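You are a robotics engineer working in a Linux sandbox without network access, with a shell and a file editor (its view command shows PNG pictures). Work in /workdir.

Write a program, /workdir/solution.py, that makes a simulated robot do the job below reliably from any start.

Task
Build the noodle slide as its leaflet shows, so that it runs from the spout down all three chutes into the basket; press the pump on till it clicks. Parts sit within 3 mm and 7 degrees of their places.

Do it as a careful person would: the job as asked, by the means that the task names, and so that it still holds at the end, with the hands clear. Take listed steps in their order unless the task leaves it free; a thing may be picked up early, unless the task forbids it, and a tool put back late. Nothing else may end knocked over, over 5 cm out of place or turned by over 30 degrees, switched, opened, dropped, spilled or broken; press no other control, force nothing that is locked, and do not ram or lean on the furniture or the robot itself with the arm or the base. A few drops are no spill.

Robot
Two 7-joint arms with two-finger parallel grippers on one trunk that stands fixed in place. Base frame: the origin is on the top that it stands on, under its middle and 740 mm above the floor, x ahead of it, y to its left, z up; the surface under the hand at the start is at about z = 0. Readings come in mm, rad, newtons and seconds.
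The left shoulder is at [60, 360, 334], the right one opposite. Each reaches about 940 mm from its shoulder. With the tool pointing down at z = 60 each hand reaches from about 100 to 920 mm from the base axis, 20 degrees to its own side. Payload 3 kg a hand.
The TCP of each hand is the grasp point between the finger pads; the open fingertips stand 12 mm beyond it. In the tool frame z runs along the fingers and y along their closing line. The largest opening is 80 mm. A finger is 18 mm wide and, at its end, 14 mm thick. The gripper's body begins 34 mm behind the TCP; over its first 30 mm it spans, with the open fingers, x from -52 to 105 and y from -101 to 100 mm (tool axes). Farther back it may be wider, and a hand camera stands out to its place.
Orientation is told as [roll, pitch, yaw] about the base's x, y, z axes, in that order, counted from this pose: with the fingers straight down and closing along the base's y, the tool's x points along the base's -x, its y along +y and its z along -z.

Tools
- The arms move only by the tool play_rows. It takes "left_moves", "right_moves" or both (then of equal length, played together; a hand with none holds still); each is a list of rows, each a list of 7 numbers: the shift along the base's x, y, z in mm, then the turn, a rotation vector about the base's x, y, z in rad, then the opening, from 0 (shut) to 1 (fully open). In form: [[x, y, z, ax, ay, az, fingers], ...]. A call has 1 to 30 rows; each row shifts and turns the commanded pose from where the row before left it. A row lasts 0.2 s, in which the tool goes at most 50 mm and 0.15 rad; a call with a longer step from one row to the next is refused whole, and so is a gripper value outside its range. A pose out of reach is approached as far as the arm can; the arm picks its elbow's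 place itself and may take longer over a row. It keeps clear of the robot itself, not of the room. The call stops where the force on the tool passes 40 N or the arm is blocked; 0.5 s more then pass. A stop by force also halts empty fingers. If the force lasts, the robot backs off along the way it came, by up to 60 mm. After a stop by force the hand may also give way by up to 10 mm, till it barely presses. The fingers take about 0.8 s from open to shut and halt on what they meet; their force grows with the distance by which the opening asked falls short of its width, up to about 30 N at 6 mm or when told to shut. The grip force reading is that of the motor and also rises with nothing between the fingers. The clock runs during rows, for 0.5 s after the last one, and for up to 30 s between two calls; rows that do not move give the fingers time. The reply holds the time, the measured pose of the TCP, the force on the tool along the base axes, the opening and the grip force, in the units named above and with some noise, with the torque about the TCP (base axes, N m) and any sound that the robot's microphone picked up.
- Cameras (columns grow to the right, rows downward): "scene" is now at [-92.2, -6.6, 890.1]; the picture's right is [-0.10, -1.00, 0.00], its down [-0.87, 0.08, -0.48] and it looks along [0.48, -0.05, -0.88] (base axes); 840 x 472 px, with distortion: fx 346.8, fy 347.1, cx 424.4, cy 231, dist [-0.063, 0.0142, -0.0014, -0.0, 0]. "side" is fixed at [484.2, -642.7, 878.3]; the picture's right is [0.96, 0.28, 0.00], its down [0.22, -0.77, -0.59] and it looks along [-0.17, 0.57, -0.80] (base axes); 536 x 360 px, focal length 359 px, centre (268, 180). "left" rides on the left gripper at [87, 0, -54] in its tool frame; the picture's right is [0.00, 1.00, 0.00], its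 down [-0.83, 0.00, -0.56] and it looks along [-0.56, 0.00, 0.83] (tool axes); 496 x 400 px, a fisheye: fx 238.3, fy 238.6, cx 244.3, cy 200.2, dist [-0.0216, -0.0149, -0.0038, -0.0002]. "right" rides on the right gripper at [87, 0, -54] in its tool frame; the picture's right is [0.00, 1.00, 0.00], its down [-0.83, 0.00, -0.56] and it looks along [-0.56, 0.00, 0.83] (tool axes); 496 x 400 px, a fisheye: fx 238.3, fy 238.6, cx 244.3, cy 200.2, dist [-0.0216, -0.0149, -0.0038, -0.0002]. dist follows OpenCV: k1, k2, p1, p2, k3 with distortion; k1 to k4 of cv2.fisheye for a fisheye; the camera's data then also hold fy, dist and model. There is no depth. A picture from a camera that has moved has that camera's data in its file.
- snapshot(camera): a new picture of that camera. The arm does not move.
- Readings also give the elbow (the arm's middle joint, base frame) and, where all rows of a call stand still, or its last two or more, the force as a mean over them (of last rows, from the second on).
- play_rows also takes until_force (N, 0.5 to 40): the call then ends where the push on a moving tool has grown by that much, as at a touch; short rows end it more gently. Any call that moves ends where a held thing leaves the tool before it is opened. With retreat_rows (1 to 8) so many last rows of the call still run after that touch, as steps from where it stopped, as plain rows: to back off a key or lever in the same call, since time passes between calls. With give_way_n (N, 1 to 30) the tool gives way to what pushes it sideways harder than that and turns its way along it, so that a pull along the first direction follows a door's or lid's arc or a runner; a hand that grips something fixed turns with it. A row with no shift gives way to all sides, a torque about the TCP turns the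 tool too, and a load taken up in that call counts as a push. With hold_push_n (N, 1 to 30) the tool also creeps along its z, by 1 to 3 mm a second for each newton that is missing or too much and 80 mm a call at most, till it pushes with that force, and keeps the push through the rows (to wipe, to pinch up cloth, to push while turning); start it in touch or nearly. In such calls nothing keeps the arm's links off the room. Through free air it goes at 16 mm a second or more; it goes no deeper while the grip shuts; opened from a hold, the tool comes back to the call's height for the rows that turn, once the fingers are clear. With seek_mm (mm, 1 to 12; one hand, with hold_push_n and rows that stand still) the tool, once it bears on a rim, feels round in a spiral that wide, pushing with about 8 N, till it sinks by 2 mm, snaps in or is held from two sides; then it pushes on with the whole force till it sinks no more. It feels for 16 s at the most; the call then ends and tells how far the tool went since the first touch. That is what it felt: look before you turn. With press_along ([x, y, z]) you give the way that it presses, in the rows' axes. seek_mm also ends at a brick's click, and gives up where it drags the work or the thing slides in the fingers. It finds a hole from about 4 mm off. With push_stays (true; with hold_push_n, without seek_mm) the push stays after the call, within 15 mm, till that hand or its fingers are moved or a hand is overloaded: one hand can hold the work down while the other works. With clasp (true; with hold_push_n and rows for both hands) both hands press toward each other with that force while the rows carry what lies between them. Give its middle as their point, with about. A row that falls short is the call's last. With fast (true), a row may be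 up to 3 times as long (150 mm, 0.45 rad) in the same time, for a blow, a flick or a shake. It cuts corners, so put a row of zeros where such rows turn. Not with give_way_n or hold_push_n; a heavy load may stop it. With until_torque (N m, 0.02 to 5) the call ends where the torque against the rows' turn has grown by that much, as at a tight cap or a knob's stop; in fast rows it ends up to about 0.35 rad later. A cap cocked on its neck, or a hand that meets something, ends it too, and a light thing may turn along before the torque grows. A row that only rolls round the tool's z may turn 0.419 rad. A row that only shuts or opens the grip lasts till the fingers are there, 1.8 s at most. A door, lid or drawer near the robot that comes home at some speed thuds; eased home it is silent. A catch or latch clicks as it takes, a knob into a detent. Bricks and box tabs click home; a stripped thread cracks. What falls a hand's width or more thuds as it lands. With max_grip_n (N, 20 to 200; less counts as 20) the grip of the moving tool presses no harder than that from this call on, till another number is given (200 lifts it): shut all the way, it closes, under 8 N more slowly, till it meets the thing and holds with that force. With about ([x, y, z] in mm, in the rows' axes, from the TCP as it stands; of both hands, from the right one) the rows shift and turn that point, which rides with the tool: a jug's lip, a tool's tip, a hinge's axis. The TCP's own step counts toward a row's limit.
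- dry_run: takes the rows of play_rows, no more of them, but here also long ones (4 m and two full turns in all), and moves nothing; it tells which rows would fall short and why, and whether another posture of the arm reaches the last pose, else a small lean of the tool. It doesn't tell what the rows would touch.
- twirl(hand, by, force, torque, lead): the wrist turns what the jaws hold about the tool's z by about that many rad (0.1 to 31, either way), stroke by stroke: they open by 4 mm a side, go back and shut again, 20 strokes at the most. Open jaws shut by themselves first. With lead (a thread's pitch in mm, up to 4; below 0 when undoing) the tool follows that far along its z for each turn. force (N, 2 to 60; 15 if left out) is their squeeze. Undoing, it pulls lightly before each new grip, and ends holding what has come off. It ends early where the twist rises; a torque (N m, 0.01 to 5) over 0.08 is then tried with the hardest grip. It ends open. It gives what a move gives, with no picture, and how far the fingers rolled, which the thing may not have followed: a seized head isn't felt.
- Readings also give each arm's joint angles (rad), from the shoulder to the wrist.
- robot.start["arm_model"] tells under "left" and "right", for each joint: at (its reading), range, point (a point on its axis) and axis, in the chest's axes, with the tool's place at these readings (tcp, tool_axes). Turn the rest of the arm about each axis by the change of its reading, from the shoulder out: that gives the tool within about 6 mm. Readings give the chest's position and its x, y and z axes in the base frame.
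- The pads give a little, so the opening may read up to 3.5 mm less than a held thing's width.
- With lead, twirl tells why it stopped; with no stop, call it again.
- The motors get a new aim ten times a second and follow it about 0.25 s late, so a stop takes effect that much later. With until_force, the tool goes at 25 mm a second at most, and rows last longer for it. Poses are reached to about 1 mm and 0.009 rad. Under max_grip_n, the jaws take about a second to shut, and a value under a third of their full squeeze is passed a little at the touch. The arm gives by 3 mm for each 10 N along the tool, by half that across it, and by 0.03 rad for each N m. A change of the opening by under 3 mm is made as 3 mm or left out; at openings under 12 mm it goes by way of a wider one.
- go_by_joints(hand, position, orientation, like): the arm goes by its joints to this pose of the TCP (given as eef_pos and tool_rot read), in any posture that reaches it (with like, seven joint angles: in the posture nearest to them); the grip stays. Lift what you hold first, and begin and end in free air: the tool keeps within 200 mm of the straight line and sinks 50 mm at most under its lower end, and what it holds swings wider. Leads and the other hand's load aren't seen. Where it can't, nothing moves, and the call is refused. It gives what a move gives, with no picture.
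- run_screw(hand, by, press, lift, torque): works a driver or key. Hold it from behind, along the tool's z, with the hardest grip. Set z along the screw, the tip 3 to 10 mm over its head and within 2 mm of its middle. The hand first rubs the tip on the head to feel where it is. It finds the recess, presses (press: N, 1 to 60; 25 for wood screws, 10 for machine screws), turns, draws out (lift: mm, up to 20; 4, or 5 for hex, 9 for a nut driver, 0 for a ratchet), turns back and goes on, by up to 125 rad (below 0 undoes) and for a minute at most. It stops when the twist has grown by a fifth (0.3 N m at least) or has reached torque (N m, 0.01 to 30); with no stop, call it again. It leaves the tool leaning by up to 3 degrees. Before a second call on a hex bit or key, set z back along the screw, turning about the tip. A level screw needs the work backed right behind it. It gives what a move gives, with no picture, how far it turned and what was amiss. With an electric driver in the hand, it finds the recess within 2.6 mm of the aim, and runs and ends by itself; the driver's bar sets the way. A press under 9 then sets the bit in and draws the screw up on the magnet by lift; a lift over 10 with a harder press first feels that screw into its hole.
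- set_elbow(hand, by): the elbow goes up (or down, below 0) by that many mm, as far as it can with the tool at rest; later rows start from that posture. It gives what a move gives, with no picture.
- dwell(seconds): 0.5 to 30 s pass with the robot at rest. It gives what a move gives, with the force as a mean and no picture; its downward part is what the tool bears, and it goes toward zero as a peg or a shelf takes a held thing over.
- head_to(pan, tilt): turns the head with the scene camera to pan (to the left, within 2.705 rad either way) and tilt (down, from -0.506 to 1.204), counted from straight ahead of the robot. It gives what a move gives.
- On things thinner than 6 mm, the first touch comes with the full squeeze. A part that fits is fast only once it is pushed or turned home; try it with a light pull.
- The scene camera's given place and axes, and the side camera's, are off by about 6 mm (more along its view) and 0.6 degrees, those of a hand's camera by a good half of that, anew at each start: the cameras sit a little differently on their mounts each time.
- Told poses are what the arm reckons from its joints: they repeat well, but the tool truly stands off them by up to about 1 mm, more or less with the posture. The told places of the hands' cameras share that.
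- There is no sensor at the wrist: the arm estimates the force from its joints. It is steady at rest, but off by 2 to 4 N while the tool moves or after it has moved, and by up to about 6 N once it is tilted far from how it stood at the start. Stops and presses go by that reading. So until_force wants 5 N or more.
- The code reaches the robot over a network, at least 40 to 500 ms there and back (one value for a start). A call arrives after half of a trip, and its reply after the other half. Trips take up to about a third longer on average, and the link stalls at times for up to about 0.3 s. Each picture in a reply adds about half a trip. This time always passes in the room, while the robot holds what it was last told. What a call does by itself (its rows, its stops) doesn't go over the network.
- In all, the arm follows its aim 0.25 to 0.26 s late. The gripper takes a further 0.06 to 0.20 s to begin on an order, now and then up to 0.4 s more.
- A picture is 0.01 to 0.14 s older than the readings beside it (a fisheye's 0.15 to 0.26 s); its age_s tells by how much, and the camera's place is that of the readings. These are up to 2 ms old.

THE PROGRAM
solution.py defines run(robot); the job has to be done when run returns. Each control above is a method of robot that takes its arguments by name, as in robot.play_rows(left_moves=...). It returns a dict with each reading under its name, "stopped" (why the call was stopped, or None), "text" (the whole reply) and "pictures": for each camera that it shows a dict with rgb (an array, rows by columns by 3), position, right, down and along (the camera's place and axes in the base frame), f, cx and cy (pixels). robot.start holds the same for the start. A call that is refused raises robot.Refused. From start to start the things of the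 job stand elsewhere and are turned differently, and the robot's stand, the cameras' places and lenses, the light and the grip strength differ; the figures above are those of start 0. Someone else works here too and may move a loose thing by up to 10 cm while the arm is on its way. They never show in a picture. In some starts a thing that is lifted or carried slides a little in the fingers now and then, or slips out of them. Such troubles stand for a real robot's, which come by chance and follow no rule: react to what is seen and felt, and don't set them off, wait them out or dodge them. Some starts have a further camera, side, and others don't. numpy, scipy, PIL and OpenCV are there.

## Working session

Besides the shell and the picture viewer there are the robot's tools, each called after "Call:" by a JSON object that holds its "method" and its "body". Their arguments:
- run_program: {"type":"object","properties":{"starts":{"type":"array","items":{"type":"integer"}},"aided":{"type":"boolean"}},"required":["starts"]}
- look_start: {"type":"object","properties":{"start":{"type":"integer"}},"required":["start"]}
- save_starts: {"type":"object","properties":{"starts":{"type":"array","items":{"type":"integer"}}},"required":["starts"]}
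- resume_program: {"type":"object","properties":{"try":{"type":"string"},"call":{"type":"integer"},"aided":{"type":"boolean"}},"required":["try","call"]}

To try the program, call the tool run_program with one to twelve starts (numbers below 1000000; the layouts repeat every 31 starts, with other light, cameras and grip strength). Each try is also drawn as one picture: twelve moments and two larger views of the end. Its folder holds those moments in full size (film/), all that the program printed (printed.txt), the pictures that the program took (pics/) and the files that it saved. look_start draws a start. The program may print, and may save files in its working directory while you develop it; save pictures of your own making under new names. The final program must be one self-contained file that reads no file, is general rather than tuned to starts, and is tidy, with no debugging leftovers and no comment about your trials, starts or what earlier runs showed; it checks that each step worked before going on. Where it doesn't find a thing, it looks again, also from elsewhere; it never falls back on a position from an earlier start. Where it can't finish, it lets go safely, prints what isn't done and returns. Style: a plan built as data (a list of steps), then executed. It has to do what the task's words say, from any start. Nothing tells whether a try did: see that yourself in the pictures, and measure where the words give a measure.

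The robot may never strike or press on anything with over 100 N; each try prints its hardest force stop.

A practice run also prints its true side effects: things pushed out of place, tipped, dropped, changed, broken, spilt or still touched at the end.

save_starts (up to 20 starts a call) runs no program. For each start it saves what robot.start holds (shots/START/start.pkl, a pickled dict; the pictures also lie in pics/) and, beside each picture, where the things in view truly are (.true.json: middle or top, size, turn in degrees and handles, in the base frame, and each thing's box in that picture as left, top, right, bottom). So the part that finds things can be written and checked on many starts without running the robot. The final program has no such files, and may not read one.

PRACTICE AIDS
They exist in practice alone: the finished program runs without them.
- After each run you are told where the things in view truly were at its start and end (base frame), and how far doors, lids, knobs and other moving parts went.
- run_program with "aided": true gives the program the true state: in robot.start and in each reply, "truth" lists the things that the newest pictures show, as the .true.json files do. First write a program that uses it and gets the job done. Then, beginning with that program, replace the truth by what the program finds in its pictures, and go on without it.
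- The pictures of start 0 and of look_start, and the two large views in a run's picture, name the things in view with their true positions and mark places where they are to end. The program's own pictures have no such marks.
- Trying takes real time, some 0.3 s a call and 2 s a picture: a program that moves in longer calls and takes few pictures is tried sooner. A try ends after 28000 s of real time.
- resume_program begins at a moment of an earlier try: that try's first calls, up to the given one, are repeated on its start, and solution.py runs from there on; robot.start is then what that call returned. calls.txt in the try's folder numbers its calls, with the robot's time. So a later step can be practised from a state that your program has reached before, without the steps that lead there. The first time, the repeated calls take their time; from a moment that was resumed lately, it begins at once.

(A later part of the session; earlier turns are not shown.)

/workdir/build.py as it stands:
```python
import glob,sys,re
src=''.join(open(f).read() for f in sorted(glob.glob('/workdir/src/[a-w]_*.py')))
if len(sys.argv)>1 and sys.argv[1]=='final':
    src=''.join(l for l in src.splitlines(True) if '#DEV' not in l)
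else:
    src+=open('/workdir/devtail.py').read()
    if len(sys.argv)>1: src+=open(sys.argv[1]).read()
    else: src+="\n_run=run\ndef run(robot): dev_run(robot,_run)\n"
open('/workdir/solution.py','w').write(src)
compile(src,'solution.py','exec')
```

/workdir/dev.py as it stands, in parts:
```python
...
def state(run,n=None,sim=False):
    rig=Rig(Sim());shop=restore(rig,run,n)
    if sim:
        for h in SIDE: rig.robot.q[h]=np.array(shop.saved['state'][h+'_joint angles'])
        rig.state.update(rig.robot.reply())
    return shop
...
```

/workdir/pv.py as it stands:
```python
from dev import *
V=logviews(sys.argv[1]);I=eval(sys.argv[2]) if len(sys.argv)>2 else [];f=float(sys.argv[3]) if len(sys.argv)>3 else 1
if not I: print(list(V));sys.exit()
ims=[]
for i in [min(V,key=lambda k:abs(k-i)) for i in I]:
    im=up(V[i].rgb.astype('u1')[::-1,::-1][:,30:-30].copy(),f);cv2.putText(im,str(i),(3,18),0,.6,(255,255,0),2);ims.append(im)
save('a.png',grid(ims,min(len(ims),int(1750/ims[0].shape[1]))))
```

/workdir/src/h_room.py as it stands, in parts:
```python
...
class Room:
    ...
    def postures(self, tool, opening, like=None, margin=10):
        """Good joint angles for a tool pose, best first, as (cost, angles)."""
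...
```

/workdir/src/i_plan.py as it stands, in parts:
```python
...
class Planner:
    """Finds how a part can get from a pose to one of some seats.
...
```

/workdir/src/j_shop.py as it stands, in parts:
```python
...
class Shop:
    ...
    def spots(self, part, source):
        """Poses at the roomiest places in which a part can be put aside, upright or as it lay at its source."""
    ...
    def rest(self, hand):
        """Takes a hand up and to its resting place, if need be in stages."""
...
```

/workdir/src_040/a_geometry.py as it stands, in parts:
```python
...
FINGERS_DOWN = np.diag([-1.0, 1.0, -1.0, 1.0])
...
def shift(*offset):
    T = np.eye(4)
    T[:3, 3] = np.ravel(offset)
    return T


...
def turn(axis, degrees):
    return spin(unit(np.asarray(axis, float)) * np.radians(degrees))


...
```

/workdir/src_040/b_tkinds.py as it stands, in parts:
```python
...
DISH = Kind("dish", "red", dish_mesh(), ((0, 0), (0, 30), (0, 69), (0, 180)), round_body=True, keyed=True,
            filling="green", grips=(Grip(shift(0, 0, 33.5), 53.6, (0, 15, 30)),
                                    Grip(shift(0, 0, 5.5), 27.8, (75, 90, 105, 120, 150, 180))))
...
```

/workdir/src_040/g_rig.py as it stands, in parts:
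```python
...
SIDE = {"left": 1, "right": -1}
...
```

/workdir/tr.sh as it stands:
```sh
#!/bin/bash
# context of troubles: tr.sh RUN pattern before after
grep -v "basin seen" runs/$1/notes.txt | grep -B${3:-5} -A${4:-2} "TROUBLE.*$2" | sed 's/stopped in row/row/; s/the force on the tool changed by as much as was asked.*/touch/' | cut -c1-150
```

```bash
cd /workdir; grep -v "basin seen" runs/043_start319/notes.txt | cut -c1-150 | head -48
```

```text
452 faint joint (395.5 127.3 26.7 y82.6 t33.1) 0.22 0
452 faint joint (263.5 162.1 12.1 y24.2 t60.9) 0.16 2
452 search [402.2 141.0] joint
464 search [282.2 177.8] joint
481 search [220.0 -128.0] joint
492 faint joint (403.6 158.8 9.8 y0.7 t5.1) 0.21 1
492 search [220.0 432.0] joint
505 REFUSED go_by_joints it found no way there; nothing moved
508 faint joint (395.5 119.0 39.5 y76.5 t90.2) 0.23 0
508 faint joint (502.3 282.6 96.6 y144.0 t21.0) 0.23 1
508 faint joint (454.5 319.4 162.4 y-82.6 t56.6) 0.19 1
508 faint joint (393.4 208.2 27.4 y178.8 t8.3) 0.18 1
508 search [499.5 292.3] joint
521 search [500.0 -127.9] joint
534 faint joint (277.9 123.1 40.7 y101.4 t46.0) 0.31 1
534 faint joint (330.3 236.5 13.9 y-123.4 t67.1) 0.25 0
534 faint joint (335.2 209.3 16.5 y46.1 t56.6) 0.16 1
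534 search [500.0 432.5] joint
547 faint joint (268.3 190.2 43.8 y-25.0 t94.9) 0.32 0
547 faint joint (268.9 183.3 32.6 y-0.5 t64.2) 0.28 0
547 faint joint (293.9 179.6 29.1 y161.1 t98.6) 0.18 0
547 search [170.0 152.3] joint
560 search [560.0 152.6] joint
571 search [350.0 -327.8] joint
589 faint joint (434.9 239.0 34.6 y-117.0 t86.1) 0.20 0
589 faint joint (402.2 109.0 49.6 y93.2 t68.7) 0.19 1
589 search [350.0 632.2] joint
603 faint joint (416.2 157.4 56.4 y-146.5 t109.8) 0.32 0
603 faint joint (411.5 150.3 54.6 y170.3 t114.4) 0.30 1
603 faint joint (409.1 161.2 58.2 y-148.5 t112.6) 0.30 1
603 faint joint (412.2 189.8 51.1 y-62.4 t92.9) 0.29 0
603 search [520.0 -427.8] joint
614 faint joint (252.0 198.6 25.9 y-70.3 t82.8) 0.43 0
614 faint joint (329.9 223.0 19.4 y-62.4 t104.0) 0.37 0
614 faint joint (270.1 132.7 18.8 y25.0 t82.2) 0.27 0
614 faint joint (413.9 113.4 45.8 y99.5 t55.6) 0.25 0
614 faint joint (412.8 114.3 43.3 y97.1 t63.8) 0.24 0
614 faint joint (414.8 156.5 58.2 y-57.1 t45.7) 0.22 0
614 faint joint (416.2 171.3 19.1 y-129.3 t77.2) 0.20 0
614 faint joint (413.8 176.2 18.2 y-104.2 t80.2) 0.19 0
614 faint joint (411.0 176.2 7.3 y-1.0 t5.9) 0.19 0
614 faint joint (412.9 131.4 22.3 y102.8 t31.5) 0.19 0
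614 faint joint (314.1 200.1 23.6 y57.3 t111.6) 0.18 0
614 search [250.0 -447.8] joint
623 STEP fit joint (third green post) 2
623 TROUBLE no joint is to be seen
636 joint (782.7 -192.0 14.6 y92.8 t90.7) 0.40 2
636 STEP fit joint (third green post) 2
```

View /workdir/runs/043_start319/film.png

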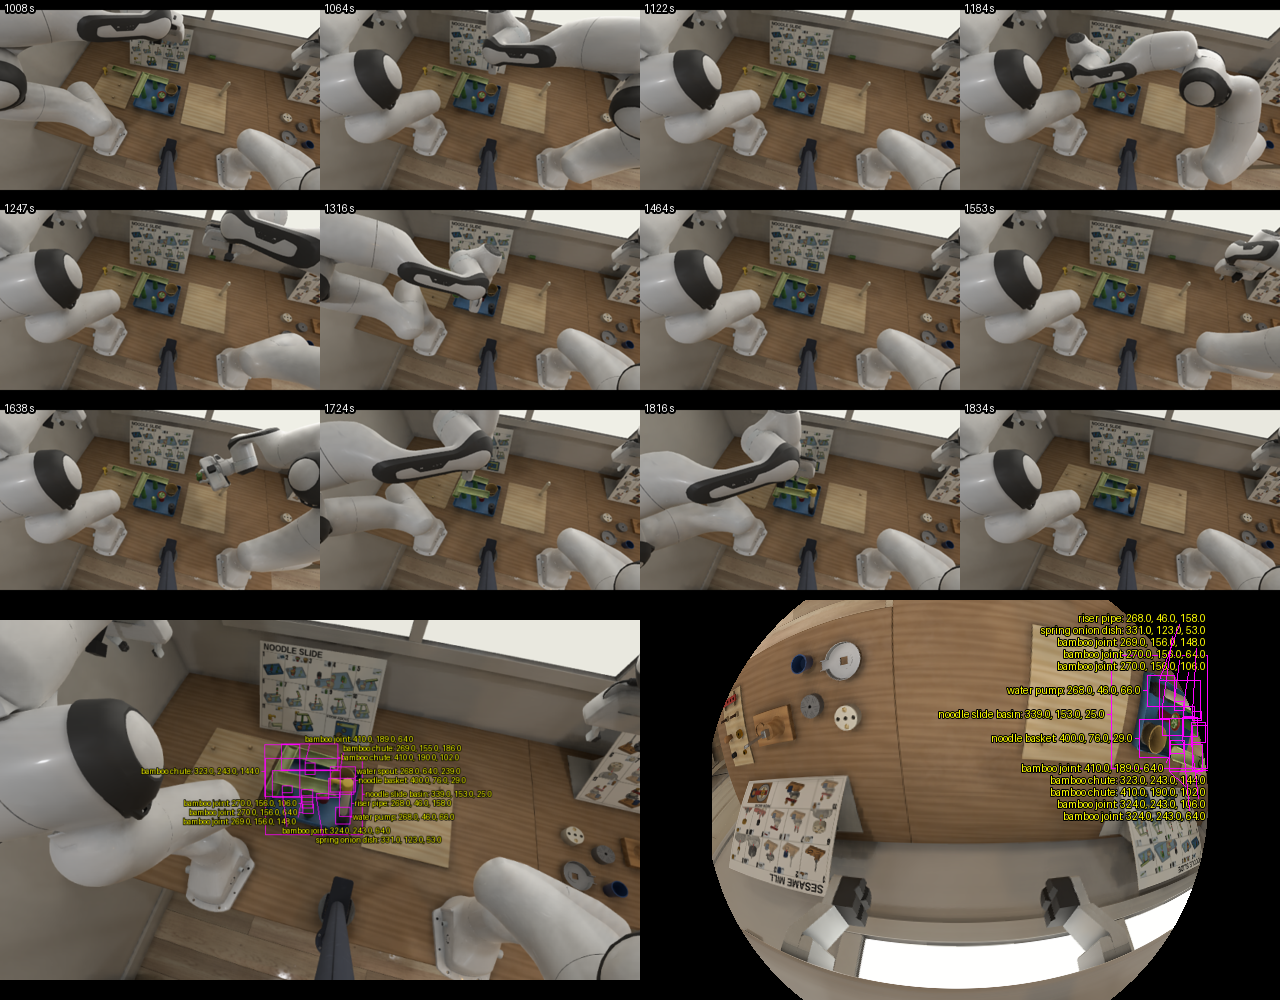

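```bash
cd /workdir; grep -v "basin seen" runs/043_start319/notes.txt | cut -c1-150 | sed -n 49,62p; python build.py final; awk 'length>120 {print FNR": "$0}' solution.py; cp solution.py tmp/final.py; python y7.py | tail -5; python build.py
```

```text
636 effort joint c2
636 pick right (782.7 -192.0 14.6 y92.8 t90.7) (768.6 -173.0 29.6 y12.0 t30.0) 97.39
640    loose seen <-0.2 -0.9 0.9|-1.2 -0.7 -0.6> 0.24 1.02
640 joint (784.1 -191.1 14.2 y91.6 t89.7) 0.30 3
643    gripped joint 41.50 43.77 <0.4 -0.6 -0.7|-0.1 0.1 0.1> [-4.7 1.0 2.3] 
645    held seen <3.8 -1.9 -0.7|-2.0 -5.2 -8.3> 0.30 24
645 deliver right (558.4 -95.8 39.9 y4.0 t24.7)
646 aside (569.7 -115.8 23.0 y91.6 t89.7)
647    stop: stopped in row 18 (right hand): the force on the tool changed by as much as was asked; the
647    set down (570.1 -116.0 15.3 y91.9 t89.8) [0.0 1.1 1.6]
662 joint (568.8 -117.3 14.2 y81.3 t90.4) 0.34 4
662 STEP fit joint (third green post) 2
662 effort joint 1
662 pick right (568.8 -117.3 14.2 y81.3 t90.4) (568.7 -107.8 16.1 y90.8 t0.4) 90.00
def run
def press
def inspect
```

Call:
{"method": "run_program", "body": {"starts": [231,232,233,234,235,236,237,238]}}

```text
start 231: the program ran to its end; ended at 906 s after 419 calls; force stops 0; side effects: none; picture: runs/044_start231/film.png
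truly, at the start (base frame, mm): noodle slide basin middle [350.0, 95.0, 25.0], turned -88.0 degrees; bamboo joint middle [354.0, -173.0, 36.0], turned 142.0 degrees; bamboo chute middle [312.0, 343.0, 32.0], turned -93.0 degrees; bamboo joint middle [292.0, -319.0, 36.0], turned -139.0 degrees; bamboo joint middle [193.0, -302.0, 36.0], turned -147.0 degrees; bamboo chute middle [384.0, 540.0, 30.0], turned -92.0 degrees; bamboo joint middle [497.0, -274.0, 36.0], turned -31.0 degrees; bamboo joint middle [358.0, -66.0, 27.0], turned 40.0 degrees; bamboo joint middle [368.0, -245.0, 36.0], turned -138.0 degrees; bamboo chute middle [455.0, 366.0, 32.0], turned -90.0 degrees; noodle basket middle [449.0, -149.0, 33.0], turned -91.0 degrees; spring onion dish middle [272.0, -132.0, 25.0], turned 39.0 degrees; riser pipe middle [457.0, -319.0, 85.0], turned -91.0 degrees; water spout middle [453.0, 500.0, 26.0], turned 136.0 degrees; water pump middle [252.0, -239.0, 28.0], turned 103.0 degrees; noodle slide leaflet middle [658.0, 135.0, 133.0], turned -88.0 degrees
truly, at the end (base frame, mm): noodle slide basin middle [351.0, 95.0, 25.0], turned -88.0 degrees; bamboo joint middle [282.0, 55.0, 64.0], turned 91.0 degrees; bamboo chute middle [282.0, 55.0, 102.0], turned 91.0 degrees; bamboo joint middle [421.0, 94.0, 64.0], turned -88.0 degrees; bamboo joint middle [421.0, 94.0, 106.0], turned -88.0 degrees; bamboo chute middle [421.0, 95.0, 186.0], turned -90.0 degrees; bamboo joint middle [371.0, 6.0, 106.0], turned 2.0 degrees; bamboo joint middle [421.0, 94.0, 148.0], turned -89.0 degrees; bamboo joint middle [371.0, 6.0, 64.0], turned -88.0 degrees; bamboo chute middle [372.0, 6.0, 144.0], turned -178.0 degrees; noodle basket middle [287.0, 168.0, 29.0],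 turned -99.0 degrees; spring onion dish middle [358.0, 125.0, 53.0], turned 91.0 degrees; riser pipe middle [417.0, 205.0, 158.0], turned 2.0 degrees; water spout middle [418.0, 187.0, 239.0], turned -88.0 degrees; water pump middle [417.0, 205.0, 66.0], turned 92.0 degrees
fit pump (black post): the pump is not where it was
fit joint (third green post): the right hand ended 572 mm and 143 degrees short
The slide is built.
calls 419 pics 96 cpu 106 clock [905.7]

start 232: the program ran to its end; ended at 847 s after 220 calls; force stops 0; side effects: none; picture: runs/044_start232/film.png
truly, at the start (base frame, mm): noodle slide basin middle [376.0, -31.0, 25.0], turned -4.0 degrees; bamboo joint middle [165.0, -240.0, 15.0], turned 86.0 degrees; bamboo chute middle [213.0, 186.0, 32.0], turned 10.0 degrees; bamboo joint middle [404.0, -431.0, 36.0], turned -30.0 degrees; bamboo joint middle [241.0, -263.0, 36.0], turned 99.0 degrees; bamboo chute middle [369.0, 364.0, 32.0], turned -76.0 degrees; bamboo joint middle [398.0, -316.0, 36.0], turned 107.0 degrees; bamboo joint middle [503.0, -186.0, 36.0], turned 50.0 degrees; bamboo joint middle [260.0, -327.0, 36.0], turned -147.0 degrees; bamboo chute middle [522.0, 330.0, 24.0], turned -99.0 degrees; noodle basket middle [400.0, -234.0, 33.0], turned -91.0 degrees; spring onion dish middle [214.0, -480.0, 19.0], turned 63.0 degrees; riser pipe middle [465.0, -405.0, 85.0], turned -90.0 degrees; water spout middle [257.0, 406.0, 26.0], turned -27.0 degrees; water pump middle [313.0, -420.0, 28.0], turned 145.0 degrees; noodle slide leaflet middle [650.0, -24.0, 133.0], turned -93.0 degrees
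truly, at the end (base frame, mm): noodle slide basin middle [376.0, -31.0, 25.0], turned -4.0 degrees; bamboo joint middle [165.0, -240.0, 15.0], turned 86.0 degrees; bamboo chute middle [213.0, 186.0, 32.0], turned 10.0 degrees; bamboo joint middle [404.0, -431.0, 36.0], turned -30.0 degrees; bamboo joint middle [241.0, -263.0, 36.0], turned 99.0 degrees; bamboo chute middle [369.0, 364.0, 32.0], turned -76.0 degrees; bamboo joint middle [398.0, -316.0, 36.0], turned 107.0 degrees; bamboo joint middle [503.0, -186.0, 36.0], turned 50.0 degrees; bamboo joint middle [260.0, -327.0, 36.0], turned -147.0 degrees; bamboo chute middle [522.0, 330.0, 24.0], turned -99.0 degrees; noodle basket middle [400.0, -234.0, 33.0], turned -91.0 degrees; spring onion dish middle [93.0, -467.0, 19.0], turned -69.0 degrees; riser pipe middle [465.0, -405.0, 85.0], turned -90.0 degrees; water spout middle [257.0, 406.0, 26.0], turned -27.0 degrees; water pump middle [313.0, -420.0, 28.0], turned 145.0 degrees
fit dish (red post): the fingers did not get hold of the dish
fit dish (red post): no dish is to be got at
fit dish (red post): no dish is to be got at
fit dish (red post): no dish is to be got at
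fit dish (red post): no dish is to be got at
fit dish (red post): no dish is to be got at
fit dish (red post): no dish is to be got at
fit dish (red post): no dish is to be got at
fit dish (red post): no dish is to be got at
fit dish (red post): no dish is to be got at
fit dish (red post): no dish is to be got at
fit dish (red post): no dish is to be got at
fit dish (red post): no dish is to be got at
fit dish (red post): no dish is to be got at
fit dish (red post): no dish is to be got at
Not done: fit dish (red post), fit basket (ring), fit pump (black post), press pump (black post), fit joint (first green post), fit chute (first green post), fit joint (second green post), fit joint (second green post), fit chute (second green post), fit joint (third green post), fit joint (third green post), fit joint (third green post), fit chute (third green post), fit riser (black post), fit spout (black post), inspect
calls 220 pics 71 cpu 399 clock [847.2]

start 233: the program ran to its end; ended at 908 s after 403 calls; force stops 0; side effects: none; picture: runs/044_start233/film.png
truly, at the start (base frame, mm): noodle slide basin middle [390.0, -4.0, 25.0], turned -87.0 degrees; bamboo joint middle [362.0, -186.0, 36.0], turned 117.0 degrees; bamboo chute middle [272.0, 399.0, 25.0], turned 27.0 degrees; bamboo joint middle [381.0, -271.0, 36.0], turned -1.0 degrees; bamboo joint middle [216.0, -395.0, 36.0], turned 5.0 degrees; bamboo chute middle [224.0, 222.0, 32.0], turned -27.0 degrees; bamboo joint middle [306.0, -362.0, 36.0], turned -54.0 degrees; bamboo joint middle [292.0, -282.0, 36.0], turned 54.0 degrees; bamboo joint middle [248.0, -207.0, 36.0], turned 140.0 degrees; bamboo chute middle [502.0, 385.0, 32.0], turned -98.0 degrees; noodle basket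 middle [506.0, -290.0, 33.0], turned -140.0 degrees; spring onion dish middle [395.0, -330.0, 25.0], turned -90.0 degrees; riser pipe middle [465.0, -405.0, 85.0], turned -90.0 degrees; water spout middle [460.0, 234.0, 26.0], turned 45.0 degrees; water pump middle [296.0, -429.0, 28.0], turned 141.0 degrees; noodle slide leaflet middle [632.0, 5.0, 133.0], turned -90.0 degrees
truly, at the end (base frame, mm): noodle slide basin middle [390.0, -4.0, 25.0], turned -87.0 degrees; bamboo joint middle [322.0, -45.0, 64.0], turned 93.0 degrees; bamboo chute middle [460.0, -1.0, 186.0], turned -87.0 degrees; bamboo joint middle [412.0, -93.0, 106.0], turned 3.0 degrees; bamboo joint middle [461.0, -2.0, 148.0], turned 93.0 degrees; bamboo chute middle [323.0, -46.0, 102.0], turned 93.0 degrees; bamboo joint middle [461.0, -3.0, 106.0], turned 3.0 degrees; bamboo joint middle [460.0, -3.0, 64.0], turned 93.0 degrees; bamboo joint middle [412.0, -93.0, 64.0], turned -177.0 degrees; bamboo chute middle [413.0, -94.0, 144.0], turned -177.0 degrees; noodle basket middle [325.0, 68.0, 29.0], turned -104.0 degrees; spring onion dish middle [396.0, 26.0, 53.0], turned 3.0 degrees; riser pipe middle [454.0, 107.0, 158.0], turned -86.0 degrees; water spout middle [456.0, 89.0, 239.0], turned -86.0 degrees; water pump middle [454.0, 107.0, 66.0], turned -87.0 degrees
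fit pump (black post): the pump is not where it was
fit pump (black post): the left hand finds no clear way to the right one
fit joint (third green post): the joint is not where it was
The slide is built.
calls 403 pics 97 cpu 115 clock [908.2]

start 234: the program ran to its end; ended at 936 s after 411 calls; force stops 0; side effects: none; picture: runs/044_start234/film.png
truly, at the start (base frame, mm): noodle slide basin middle [317.0, 82.0, 25.0], turned 13.0 degrees; bamboo joint middle [284.0, -109.0, 36.0], turned -26.0 degrees; bamboo chute middle [217.0, 357.0, 32.0], turned 80.0 degrees; bamboo joint middle [372.0, -325.0, 36.0], turned -45.0 degrees; bamboo joint middle [247.0, -247.0, 36.0], turned 111.0 degrees; bamboo chute middle [327.0, 323.0, 32.0], turned 120.0 degrees; bamboo joint middle [159.0, -271.0, 15.0], turned -93.0 degrees; bamboo joint middle [494.0, -93.0, 36.0], turned 57.0 degrees; bamboo joint middle [158.0, -123.0, 15.0], turned -86.0 degrees; bamboo chute middle [504.0, 440.0, 32.0], turned 68.0 degrees; noodle basket middle [399.0, -139.0, 33.0], turned -86.0 degrees; spring onion dish middle [500.0, -220.0, 25.0], turned 167.0 degrees; riser pipe middle [459.0, -304.0, 85.0], turned -91.0 degrees; water spout middle [505.0, 304.0, 26.0], turned -106.0 degrees; water pump middle [328.0, -230.0, 28.0], turned 62.0 degrees; noodle slide leaflet middle [658.0, 88.0, 133.0], turned -89.0 degrees
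truly, at the end (base frame, mm): noodle slide basin middle [317.0, 82.0, 25.0], turned 13.0 degrees; bamboo joint middle [369.0, 23.0, 64.0], turned 13.0 degrees; bamboo chute middle [303.0, 151.0, 186.0], turned 14.0 degrees; bamboo joint middle [304.0, 151.0, 64.0], turned -77.0 degrees; bamboo joint middle [401.0, 119.0, 106.0], turned -166.0 degrees; bamboo chute middle [370.0, 23.0, 102.0], turned -167.0 degrees; bamboo joint middle [303.0, 151.0, 148.0], turned -168.0 degrees; bamboo joint middle [401.0, 119.0, 64.0], turned 13.0 degrees; bamboo joint middle [303.0, 151.0, 106.0], turned -77.0 degrees; bamboo chute middle [401.0, 120.0, 144.0], turned -76.0 degrees; noodle basket middle [258.0, 5.0, 29.0], turned -58.0 degrees; spring onion dish middle [286.0, 83.0, 53.0], turned -167.0 degrees; riser pipe middle [196.0, 126.0, 158.0], turned -78.0 degrees; water spout middle [213.0, 130.0, 239.0], turned 13.0 degrees; water pump middle [196.0, 126.0, 66.0], turned 103.0 degrees
fit pump (black post): the pump is not where it was
fit joint (third green post): the right hand finds no clear way to the left one
The slide is built.
calls 411 pics 94 cpu 136 clock [936.4]

start 235: the program ran to its end; ended at 913 s after 417 calls; force stops 0; side effects: none; picture: runs/044_start235/film.png
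truly, at the start (base frame, mm): noodle slide basin middle [387.0, 282.0, 25.0], turned -88.0 degrees; bamboo joint middle [160.0, 71.0, 15.0], turned -91.0 degrees; bamboo chute middle [227.0, 611.0, 32.0], turned -178.0 degrees; bamboo joint middle [349.0, 30.0, 36.0], turned 167.0 degrees; bamboo joint middle [504.0, -181.0, 15.0], turned -179.0 degrees; bamboo chute middle [231.0, 513.0, 32.0], turned -154.0 degrees; bamboo joint middle [227.0, -13.0, 36.0], turned 110.0 degrees; bamboo joint middle [324.0, -138.0, 36.0], turned -17.0 degrees; bamboo joint middle [402.0, -95.0, 36.0], turned -179.0 degrees; bamboo chute middle [510.0, 661.0, 32.0], turned -83.0 degrees; noodle basket middle [317.0, -46.0, 33.0], turned 7.0 degrees; spring onion dish middle [459.0, -25.0, 25.0], turned -101.0 degrees; riser pipe middle [465.0, -105.0, 85.0], turned -90.0 degrees; water spout middle [400.0, 722.0, 26.0], turned 25.0 degrees; water pump middle [228.0, -132.0, 28.0], turned 115.0 degrees; chute board middle [362.0, 603.0, 11.0], turned -92.0 degrees
truly, at the end (base frame, mm): noodle slide basin middle [387.0, 282.0, 25.0], turned -88.0 degrees; bamboo joint middle [458.0, 282.0, 106.0], turned -86.0 degrees; bamboo chute middle [409.0, 193.0, 144.0], turned -178.0 degrees; bamboo joint middle [319.0, 242.0, 64.0], turned -178.0 degrees; bamboo joint middle [458.0, 282.0, 148.0], turned -85.0 degrees; bamboo chute middle [319.0, 241.0, 102.0], turned 92.0 degrees; bamboo joint middle [408.0, 193.0, 64.0], turned -178.0 degrees; bamboo joint middle [458.0, 282.0, 64.0], turned 2.0 degrees; bamboo joint middle [408.0, 193.0, 106.0], turned -178.0 degrees; bamboo chute middle [458.0, 282.0, 186.0], turned -86.0 degrees; noodle basket middle [323.0, 356.0, 29.0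], turned -102.0 degrees; spring onion dish middle [395.0, 312.0, 53.0], turned 2.0 degrees; riser pipe middle [454.0, 392.0, 158.0], turned 1.0 degrees; water spout middle [454.0, 374.0, 239.0], turned -89.0 degrees; water pump middle [454.0, 392.0, 66.0], turned 92.0 degrees
fit pump (black post): the pump is not where it was
The slide is built.
calls 417 pics 96 cpu 113 clock [913.2]

start 236: the program ran to its end; ended at 1075 s after 473 calls; force stops 1, the hardest at 40 N; side effects: none; picture: runs/044_start236/film.png
truly, at the start (base frame, mm): noodle slide basin middle [329.0, 259.0, 25.0], turned 175.0 degrees; bamboo joint middle [179.0, -168.0, 15.0], turned -46.0 degrees; bamboo chute middle [183.0, 526.0, 32.0], turned -155.0 degrees; bamboo joint middle [170.0, -21.0, 15.0], turned -89.0 degrees; bamboo joint middle [153.0, 43.0, 15.0], turned 84.0 degrees; bamboo chute middle [323.0, 563.0, 32.0], turned -88.0 degrees; bamboo joint middle [283.0, 84.0, 36.0], turned 103.0 degrees; bamboo joint middle [299.0, -57.0, 36.0], turned -174.0 degrees; bamboo joint middle [372.0, 9.0, 36.0], turned 21.0 degrees; bamboo chute middle [432.0, 508.0, 32.0], turned -74.0 degrees; noodle basket middle [455.0, 65.0, 33.0], turned -90.0 degrees; spring onion dish middle [452.0, -34.0, 25.0], turned -113.0 degrees; riser pipe middle [465.0, -105.0, 85.0], turned -90.0 degrees; water spout middle [460.0, 712.0, 26.0], turned 37.0 degrees; water pump middle [316.0, -137.0, 28.0], turned -57.0 degrees; noodle slide leaflet middle [649.0, 256.0, 133.0], turned -84.0 degrees
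truly, at the end (base frame, mm): noodle slide basin middle [329.0, 260.0, 25.0], turned 175.0 degrees; bamboo joint middle [321.0, 190.0, 106.0], turned 177.0 degrees; bamboo chute middle [322.0, 190.0, 186.0], turned 178.0 degrees; bamboo joint middle [321.0, 190.0, 64.0], turned 86.0 degrees; bamboo joint middle [321.0, 190.0, 148.0], turned 178.0 degrees; bamboo chute middle [237.0, 248.0, 144.0], turned 84.0 degrees; bamboo joint middle [297.0, 332.0, 64.0], turned 175.0 degrees; bamboo joint middle [237.0, 249.0, 106.0], turned -96.0 degrees; bamboo joint middle [238.0, 249.0, 64.0], turned 85.0 degrees; bamboo chute middle [296.0, 332.0, 102.0], turned -5.0 degrees; noodle basket middle [410.0, 315.0, 29.0], turned -105.0 degrees; spring onion dish middle [358.0, 249.0, 53.0], turned -4.0 degrees; riser pipe middle [431.0, 181.0, 158.0], turned 85.0 degrees; water spout middle [413.0, 183.0, 239.0], turned 174.0 degrees; water pump middle [431.0, 181.0, 66.0], turned -5.0 degrees
fit pump (black post): the pump is not where it was
fit joint (third green post): the joint is not where it was
The slide is built.
calls 473 pics 106 cpu 138 clock [1074.5]

start 237: the program ran to its end; ended at 1017 s after 472 calls; force stops 0; side effects: none; picture: runs/044_start237/film.png
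truly, at the start (base frame, mm): noodle slide basin middle [312.0, 100.0, 25.0], turned 12.0 degrees; bamboo joint middle [279.0, -65.0, 28.0], turned 79.0 degrees; bamboo chute middle [191.0, 486.0, 32.0], turned 150.0 degrees; bamboo joint middle [326.0, -177.0, 36.0], turned -81.0 degrees; bamboo joint middle [202.0, -313.0, 36.0], turned 85.0 degrees; bamboo chute middle [339.0, 400.0, 32.0], turned -95.0 degrees; bamboo joint middle [217.0, -146.0, 36.0], turned 142.0 degrees; bamboo joint middle [466.0, -227.0, 36.0], turned -162.0 degrees; bamboo joint middle [294.0, -320.0, 36.0], turned 179.0 degrees; bamboo chute middle [487.0, 470.0, 32.0], turned -8.0 degrees; noodle basket middle [455.0, -135.0, 33.0], turned -90.0 degrees; spring onion dish middle [301.0, -258.0, 25.0], turned -175.0 degrees; riser pipe middle [465.0, -305.0, 85.0], turned -90.0 degrees; water spout middle [352.0, 527.0, 26.0], turned -169.0 degrees; water pump middle [372.0, -80.0, 28.0], turned 75.0 degrees; noodle slide leaflet middle [656.0, 110.0, 133.0], turned -93.0 degrees
truly, at the end (base frame, mm): noodle slide basin middle [312.0, 100.0, 25.0], turned 12.0 degrees; bamboo joint middle [363.0, 39.0, 64.0], turned 101.0 degrees; bamboo chute middle [299.0, 169.0, 186.0], turned 12.0 degrees; bamboo joint middle [397.0, 136.0, 106.0], turned -79.0 degrees; bamboo joint middle [300.0, 169.0, 148.0], turned 11.0 degrees; bamboo chute middle [363.0, 40.0, 102.0], turned -169.0 degrees; bamboo joint middle [397.0, 136.0, 64.0], turned -169.0 degrees; bamboo joint middle [301.0, 169.0, 64.0], turned -79.0 degrees; bamboo joint middle [301.0, 169.0, 106.0], turned 11.0 degrees; bamboo chute middle [397.0, 136.0, 144.0], turned -79.0 degrees; noodle basket middle [251.0, 24.0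, 29.0], turned -169.0 degrees; spring onion dish middle [281.0, 102.0, 53.0], turned -79.0 degrees; riser pipe middle [192.0, 147.0, 158.0], turned -80.0 degrees; water spout middle [210.0, 150.0, 239.0], turned 10.0 degrees; water pump middle [192.0, 147.0, 66.0], turned -168.0 degrees
fit pump (black post): the pump is not where it was
fit joint (third green post): the joint has slipped out of the fingers
The slide is built.
calls 472 pics 104 cpu 138 clock [1016.6]

start 238: the program ran to its end; ended at 979 s after 433 calls; force stops 0; side effects: none; picture: runs/044_start238/film.png
truly, at the start (base frame, mm): noodle slide basin middle [303.0, -14.0, 25.0], turned -93.0 degrees; bamboo joint middle [159.0, -277.0, 15.0], turned 87.0 degrees; bamboo chute middle [216.0, 377.0, 25.0], turned -130.0 degrees; bamboo joint middle [373.0, -405.0, 36.0], turned 40.0 degrees; bamboo joint middle [450.0, -312.0, 36.0], turned -70.0 degrees; bamboo chute middle [349.0, 263.0, 32.0], turned -91.0 degrees; bamboo joint middle [240.0, -435.0, 36.0], turned -158.0 degrees; bamboo joint middle [398.0, -197.0, 36.0], turned 32.0 degrees; bamboo joint middle [477.0, -139.0, 15.0], turned 11.0 degrees; bamboo chute middle [503.0, 271.0, 32.0], turned 9.0 degrees; noodle basket middle [313.0, -215.0, 33.0], turned 4.0 degrees; spring onion dish middle [548.0, -338.0, 19.0], turned -104.0 degrees; riser pipe middle [465.0, -405.0, 85.0], turned -90.0 degrees; water spout middle [268.0, 243.0, 26.0], turned 85.0 degrees; water pump middle [335.0, -329.0, 28.0], turned -36.0 degrees; noodle slide leaflet middle [638.0, 3.0, 133.0], turned -89.0 degrees
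truly, at the end (base frame, mm): noodle slide basin middle [303.0, -13.0, 25.0], turned -93.0 degrees; bamboo joint middle [374.0, -19.0, 148.0], turned 87.0 degrees; bamboo chute middle [374.0, -18.0, 186.0], turned -93.0 degrees; bamboo joint middle [316.0, -104.0, 106.0], turned 179.0 degrees; bamboo joint middle [316.0, -104.0, 64.0], turned -2.0 degrees; bamboo chute middle [231.0, -48.0, 102.0], turned 87.0 degrees; bamboo joint middle [373.0, -20.0, 64.0], turned -93.0 degrees; bamboo joint middle [231.0, -47.0, 64.0], turned -3.0 degrees; bamboo joint middle [373.0, -19.0, 106.0], turned -93.0 degrees; bamboo chute middle [317.0, -104.0, 144.0], turned 179.0 degrees; noodle basket middle [245.0, 67.0, 29.0], turned -90.0 degrees; spring onion dish middle [313.0, 16.0, 53.0], turned -3.0 degrees; riser pipe middle [379.0, 91.0, 158.0], turned -1.0 degrees; water spout middle [378.0, 73.0, 239.0], turned -91.0 degrees; water pump middle [379.0, 91.0, 66.0], turned 87.0 degrees
fit pump (black post): the pump is not where it was
fit spout (black post): the spout is not in the fingers as it should be
The slide is built.
calls 433 pics 99 cpu 125 clock [978.8]
```

```bash
cd /workdir; grep -v "basin seen" runs/044_start232/notes.txt | cut -c1-150 | head -50; echo; ./tr.sh 044_start231 "572 mm" 8 4 | cut -c1-170; ./tr.sh 044_start236 "passed 40\|40 N" 4 2 | cut -c1-170
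```

```text
0 STEP survey 0
44 basin (376.8 -31.0 0.2 y-3.5 t0.0) 0.34 <0.0 0.0 0.0|0.0 0.0 0.0> <-1.8 0.0 -1.0|-0.1 -0.1 0.2> <-2.8 0.8 -0.1|-0.0 -0.1 -0.1>
44 basket (400.5 -233.6 8.0 y160.5 t0.0) 0.30 7
44 dish (213.3 -463.9 12.7 y-111.3 t69.1) 0.43 7
44 pump (342.7 -427.1 28.8 y169.2 t90.9) 0.39 7
44 spout (240.7 413.4 8.0 y-27.0 t0.0) 0.36 7
44 chute (214.2 186.3 7.8 y9.5 t0.0) 0.42 7
44 chute (369.1 363.8 8.0 y-75.9 t0.0) 0.40 7
44 chute (522.3 329.1 0.1 y-99.0 t0.0) 0.37 7
44 joint (241.5 -262.9 8.0 y-79.1 t0.0) 0.41 7
44 joint (404.7 -430.9 8.0 y149.4 t0.0) 0.40 7
44 joint (260.5 -326.9 8.0 y-57.2 t0.0) 0.39 7
44 joint (398.6 -316.0 8.1 y106.9 t0.0) 0.38 7
44 joint (503.6 -185.8 8.1 y-42.1 t0.0) 0.36 7
44 joint (193.8 -242.1 15.1 y-174.4 t90.4) 0.34 7
44 riser (465.8 -404.9 8.1 y2.2 t0.0) 0.32 6
44 basin (376.9 -31.0 0.2 y-3.5 t0.0) 0.34 <0.0 0.0 0.0|0.0 0.0 0.0> <-1.8 0.0 -1.0|-0.1 -0.1 0.2> <-2.8 0.9 -0.1|-0.0 -0.1 -0.1>
44 STEP fit dish (red post) 0
44 effort dish c2
44 pick right (213.3 -463.9 12.7 y-111.3 t69.1) (226.1 -475.8 33.1 y0.0 t45.0) 73.41
47    loose seen <-0.7 -0.2 0.2|-0.2 0.9 0.5> 0.42 0.11
47 dish (213.3 -463.8 12.6 y-107.2 t69.7) 0.43 6
50    gripped dish 0.00 32.16 <0.2 -0.4 -0.0|0.0 -0.3 -0.3> [0.6 2.5 0.4] 
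52 TROUBLE the fingers did not get hold of the dish
69 dish (105.5 -458.6 12.8 y145.3 t68.8) 0.42 3
69 STEP fit dish (red post) 0
69 TROUBLE no dish is to be got at
83 dish (106.3 -458.5 13.6 y-142.7 t69.7) 0.41 2
83 STEP fit dish (red post) 0
83 TROUBLE no dish is to be got at
95 dish (106.2 -458.6 13.6 y-162.0 t70.6) 0.42 2
95 STEP fit dish (red post) 0
95 TROUBLE no dish is to be got at
106 dish (106.6 -459.0 13.8 y-153.0 t69.7) 0.45 4
106 STEP fit dish (red post) 0
106 TROUBLE no dish is to be got at
116 dish (105.9 -458.6 13.9 y176.4 t69.4) 0.46 3
116 STEP fit dish (red post) 0
116 TROUBLE no dish is to be got at
126 dish (106.2 -459.2 13.7 y114.1 t69.0) 0.46 2
126 STEP fit dish (red post) 0
126 TROUBLE no dish is to be got at
137 dish (106.6 -458.4 14.0 y88.4 t69.7) 0.44 4
137 STEP fit dish (red post) 0
137 TROUBLE no dish is to be got at
147 dish (106.6 -458.7 14.4 y-156.7 t69.4) 0.46 3
147 STEP fit dish (red post) 0
147 TROUBLE no dish is to be got at
157 dish (107.1 -458.8 14.3 y-147.9 t68.7) 0.42 2
157 STEP fit dish (red post) 0

295 pick right (357.9 -89.7 13.6 y59.1 t56.8) (357.8 -83.5 20.5 y-88.8 t48.2) 105.00
299    loose seen <-0.1 0.2 -0.5|-0.7 1.5 -0.7> 0.35 0.32
299 joint (357.8 -90.0 13.4 y57.4 t57.6) 0.37 6
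302    gripped joint 29.00 30.10 <0.1 0.0 0.5|-0.1 -0.2 0.4> [2.1 -0.6 3.6] 
304    held seen <-0.0 0.0 -0.1|0.0 -0.2 0.3> 0.34 1
304 hand over (400.0 265.2 230.0 y-149.9 t104.0) (412.4 272.3 252.1 y-18.6 t29.0)
309    held seen <-0.2 -0.2 0.2|-0.6 -0.2 0.3> 0.32 1
312    gripped joint 29.70 30.10 <0.4 -0.3 0.1|-0.0 -0.1 -0.0> [1.3 3.8 2.0] 
316 TROUBLE the right hand ended 572 mm and 143 degrees short
328 STEP fit joint (third green post) 2
334    held seen <0.1 -0.3 -0.2|0.2 -0.4 2.0> 0.34 1
335    socket 0.31
335 deliver left (420.7 95.2 155.0 y-100.1 t0.2)
156    stop: row 18 (right hand): touch
156    pressed 12 -16.75 []
157    stop: row 8 (right hand): touch
157    pressed 18 -16.75 []
158    stop: row 10 (right hand): the force on the tool passed its limit at 40 N (the readin
158    sound: heard snap
158    pressed 25 -17.95 ['snap']
```

View /workdir/runs/044_start232/film.png

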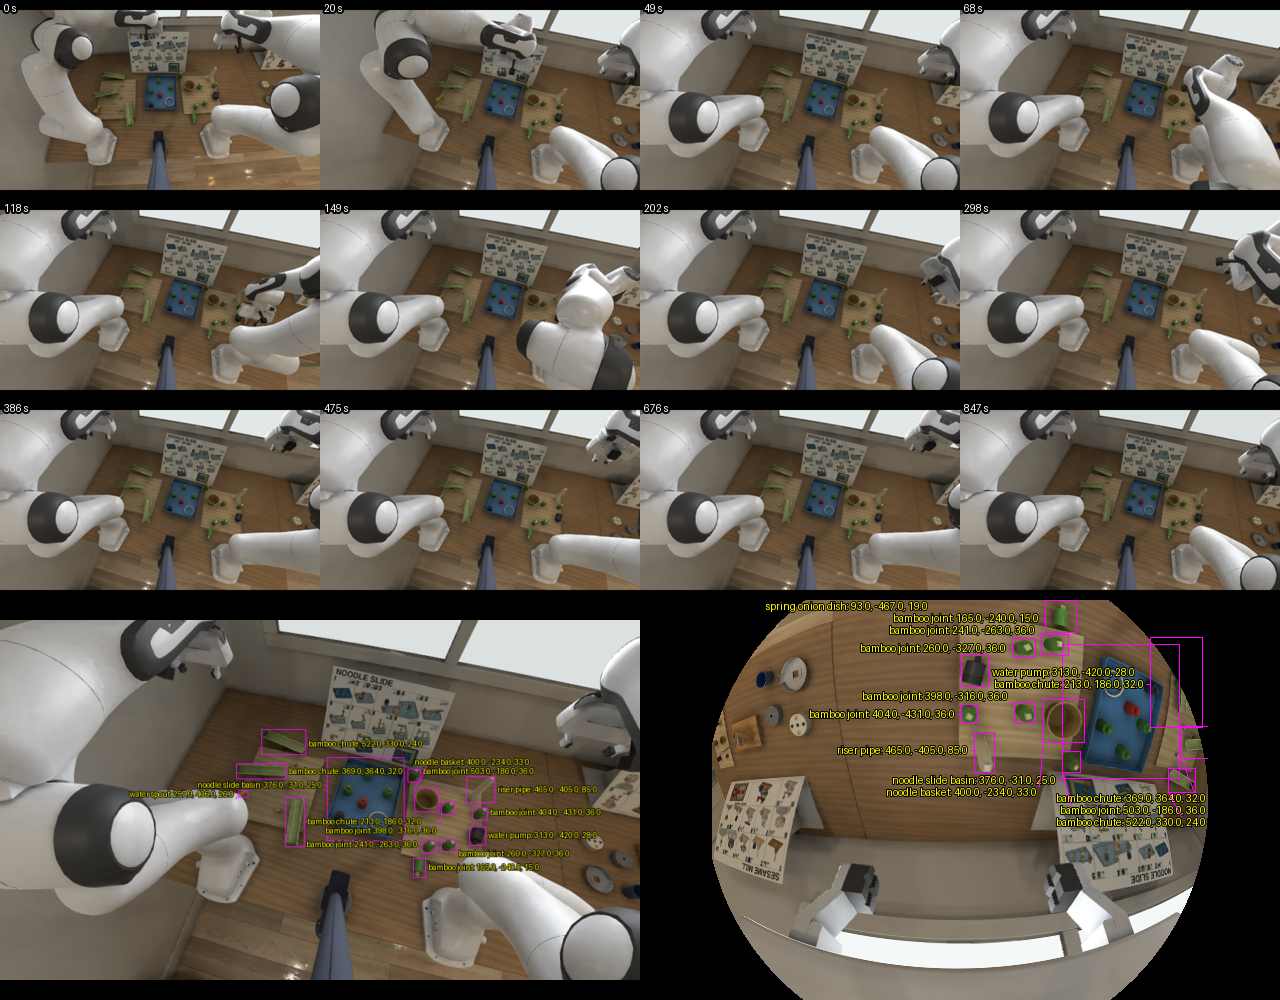

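```bash
cd /workdir; export OMP_NUM_THREADS=1 OPENBLAS_NUM_THREADS=1; for r in runs/*_start{15,46,77,108,139,170,201}; do [ -f $r/notes.txt ] && { echo $r; grep -A9 "STEP fit dish" $r/notes.txt | grep "effort\|pick\|gripped\|TROUBLE\|held" | head -6 | cut -c1-130; }; done 2>/dev/null; cat runs/039_start325/printed.txt; python pv.py 044_start232 "[47]" 1.2; cat > w3.py <<'E'
from dev import *
shop=state('044_start232',44,sim=True)
for h in SIDE: shop.rest(h)
dish=[t for t in shop.loose if t.kind is DISH][0];print(dish.pose)
P=Planner(shop,dish,dish.pose,shop.spots(dish,dish.pose),clearing=True)
# reachable tool attitudes at the dish's middle
for hand in SIDE:
    room=P.rooms[hand];rows=[]
    for tilt in (0,15,30,45,60):
        row=''
        for bearing in range(0,360,30):
            n=0
            for spin_ in range(0,360,30):
                T=shift(dish.middle+[0,0,4])@turn(Z,bearing)@turn(Y,tilt)@turn(Z,spin_-bearing)@FINGERS_DOWN
                if room.postures(T,50,margin=0): n+=1
            row+='%3d'%n
        print(hand,tilt,row)
E
python w3.py
```

```text
runs/030_start139
44 effort dish c2
44 pick right (213.2 -464.4 12.7 y-110.5 t69.7) (226.0 -476.3 32.8 y0.0 t45.0) 73.92
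50    gripped dish 16.70 32.10 <0.6 0.4 -1.6|-0.2 0.2 0.1> [1.4 -0.2 4.9] 
52 TROUBLE the fingers did not get hold of the dish
69 effort dish c2
69 pick right (213.4 -464.1 13.0 y-111.7 t69.8) (212.8 -473.1 40.1 y-3.6 t48.4) 85.81
runs/034_start201
76 effort dish c2
76 pick right (212.6 -463.7 13.7 y-123.7 t69.3) (225.2 -475.6 34.1 y0.0 t45.0) 73.75
84    gripped dish 16.80 32.08 <-0.2 -0.3 -2.0|-0.0 0.2 0.1> [3.7 -1.6 4.3] 
86 TROUBLE the fingers did not get hold of the dish
103 effort dish c2
103 pick right (202.9 -452.6 18.1 y-106.4 t72.6) (216.6 -465.0 36.5 y0.0 t45.0) 75.20
runs/035_start201
44 effort dish c2
44 pick right (212.3 -464.7 11.9 y-98.4 t69.3) (222.9 -482.7 47.0 y-0.0 t45.0) 73.62
50    gripped dish 8.00 10.21 <0.4 -0.8 -5.1|0.3 0.0 -0.1> [4.1 0.1 12.1] 
51    stop: stopped in row 4 (right hand): the held thing left the tool; the commanded pose is now the
52 TROUBLE the dish has slipped out of the fingers
65 effort dish c2
fit pump (black post): the pump is not where it was
The slide is built.
[[  -0.39    0.92    0.05  213.34]
 [  -0.35   -0.1    -0.93 -463.88]
 [  -0.85   -0.38    0.36   12.71]
 [   0.      0.      0.      1.  ]]
left 0   0  0  0  0  0  0  0  0  0  0  0  0
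left 15   0  0  0  0  0  0  0  0  0  0  0  0
left 30   0  0  3  0  0  0  0  0  0  0  0  0
left 45   0  0  0  0  0  0  0  0  0  0  0  0
left 60   0  0  0  0  0  0  0  0  0  0  0  0
right 0   6  6  6  6  6  6  6  6  6  6  6  6
right 15   0  0  3  2  0  0  0  1  0  0  0  0
right 30  12  8  0  0  0  0  0  0  0  0 12 12
right 45  12 12  3  0  0  0  0  0  0  0  0 12
right 60  12  0  4  0  0  0  0  0  0  0  0 11
```

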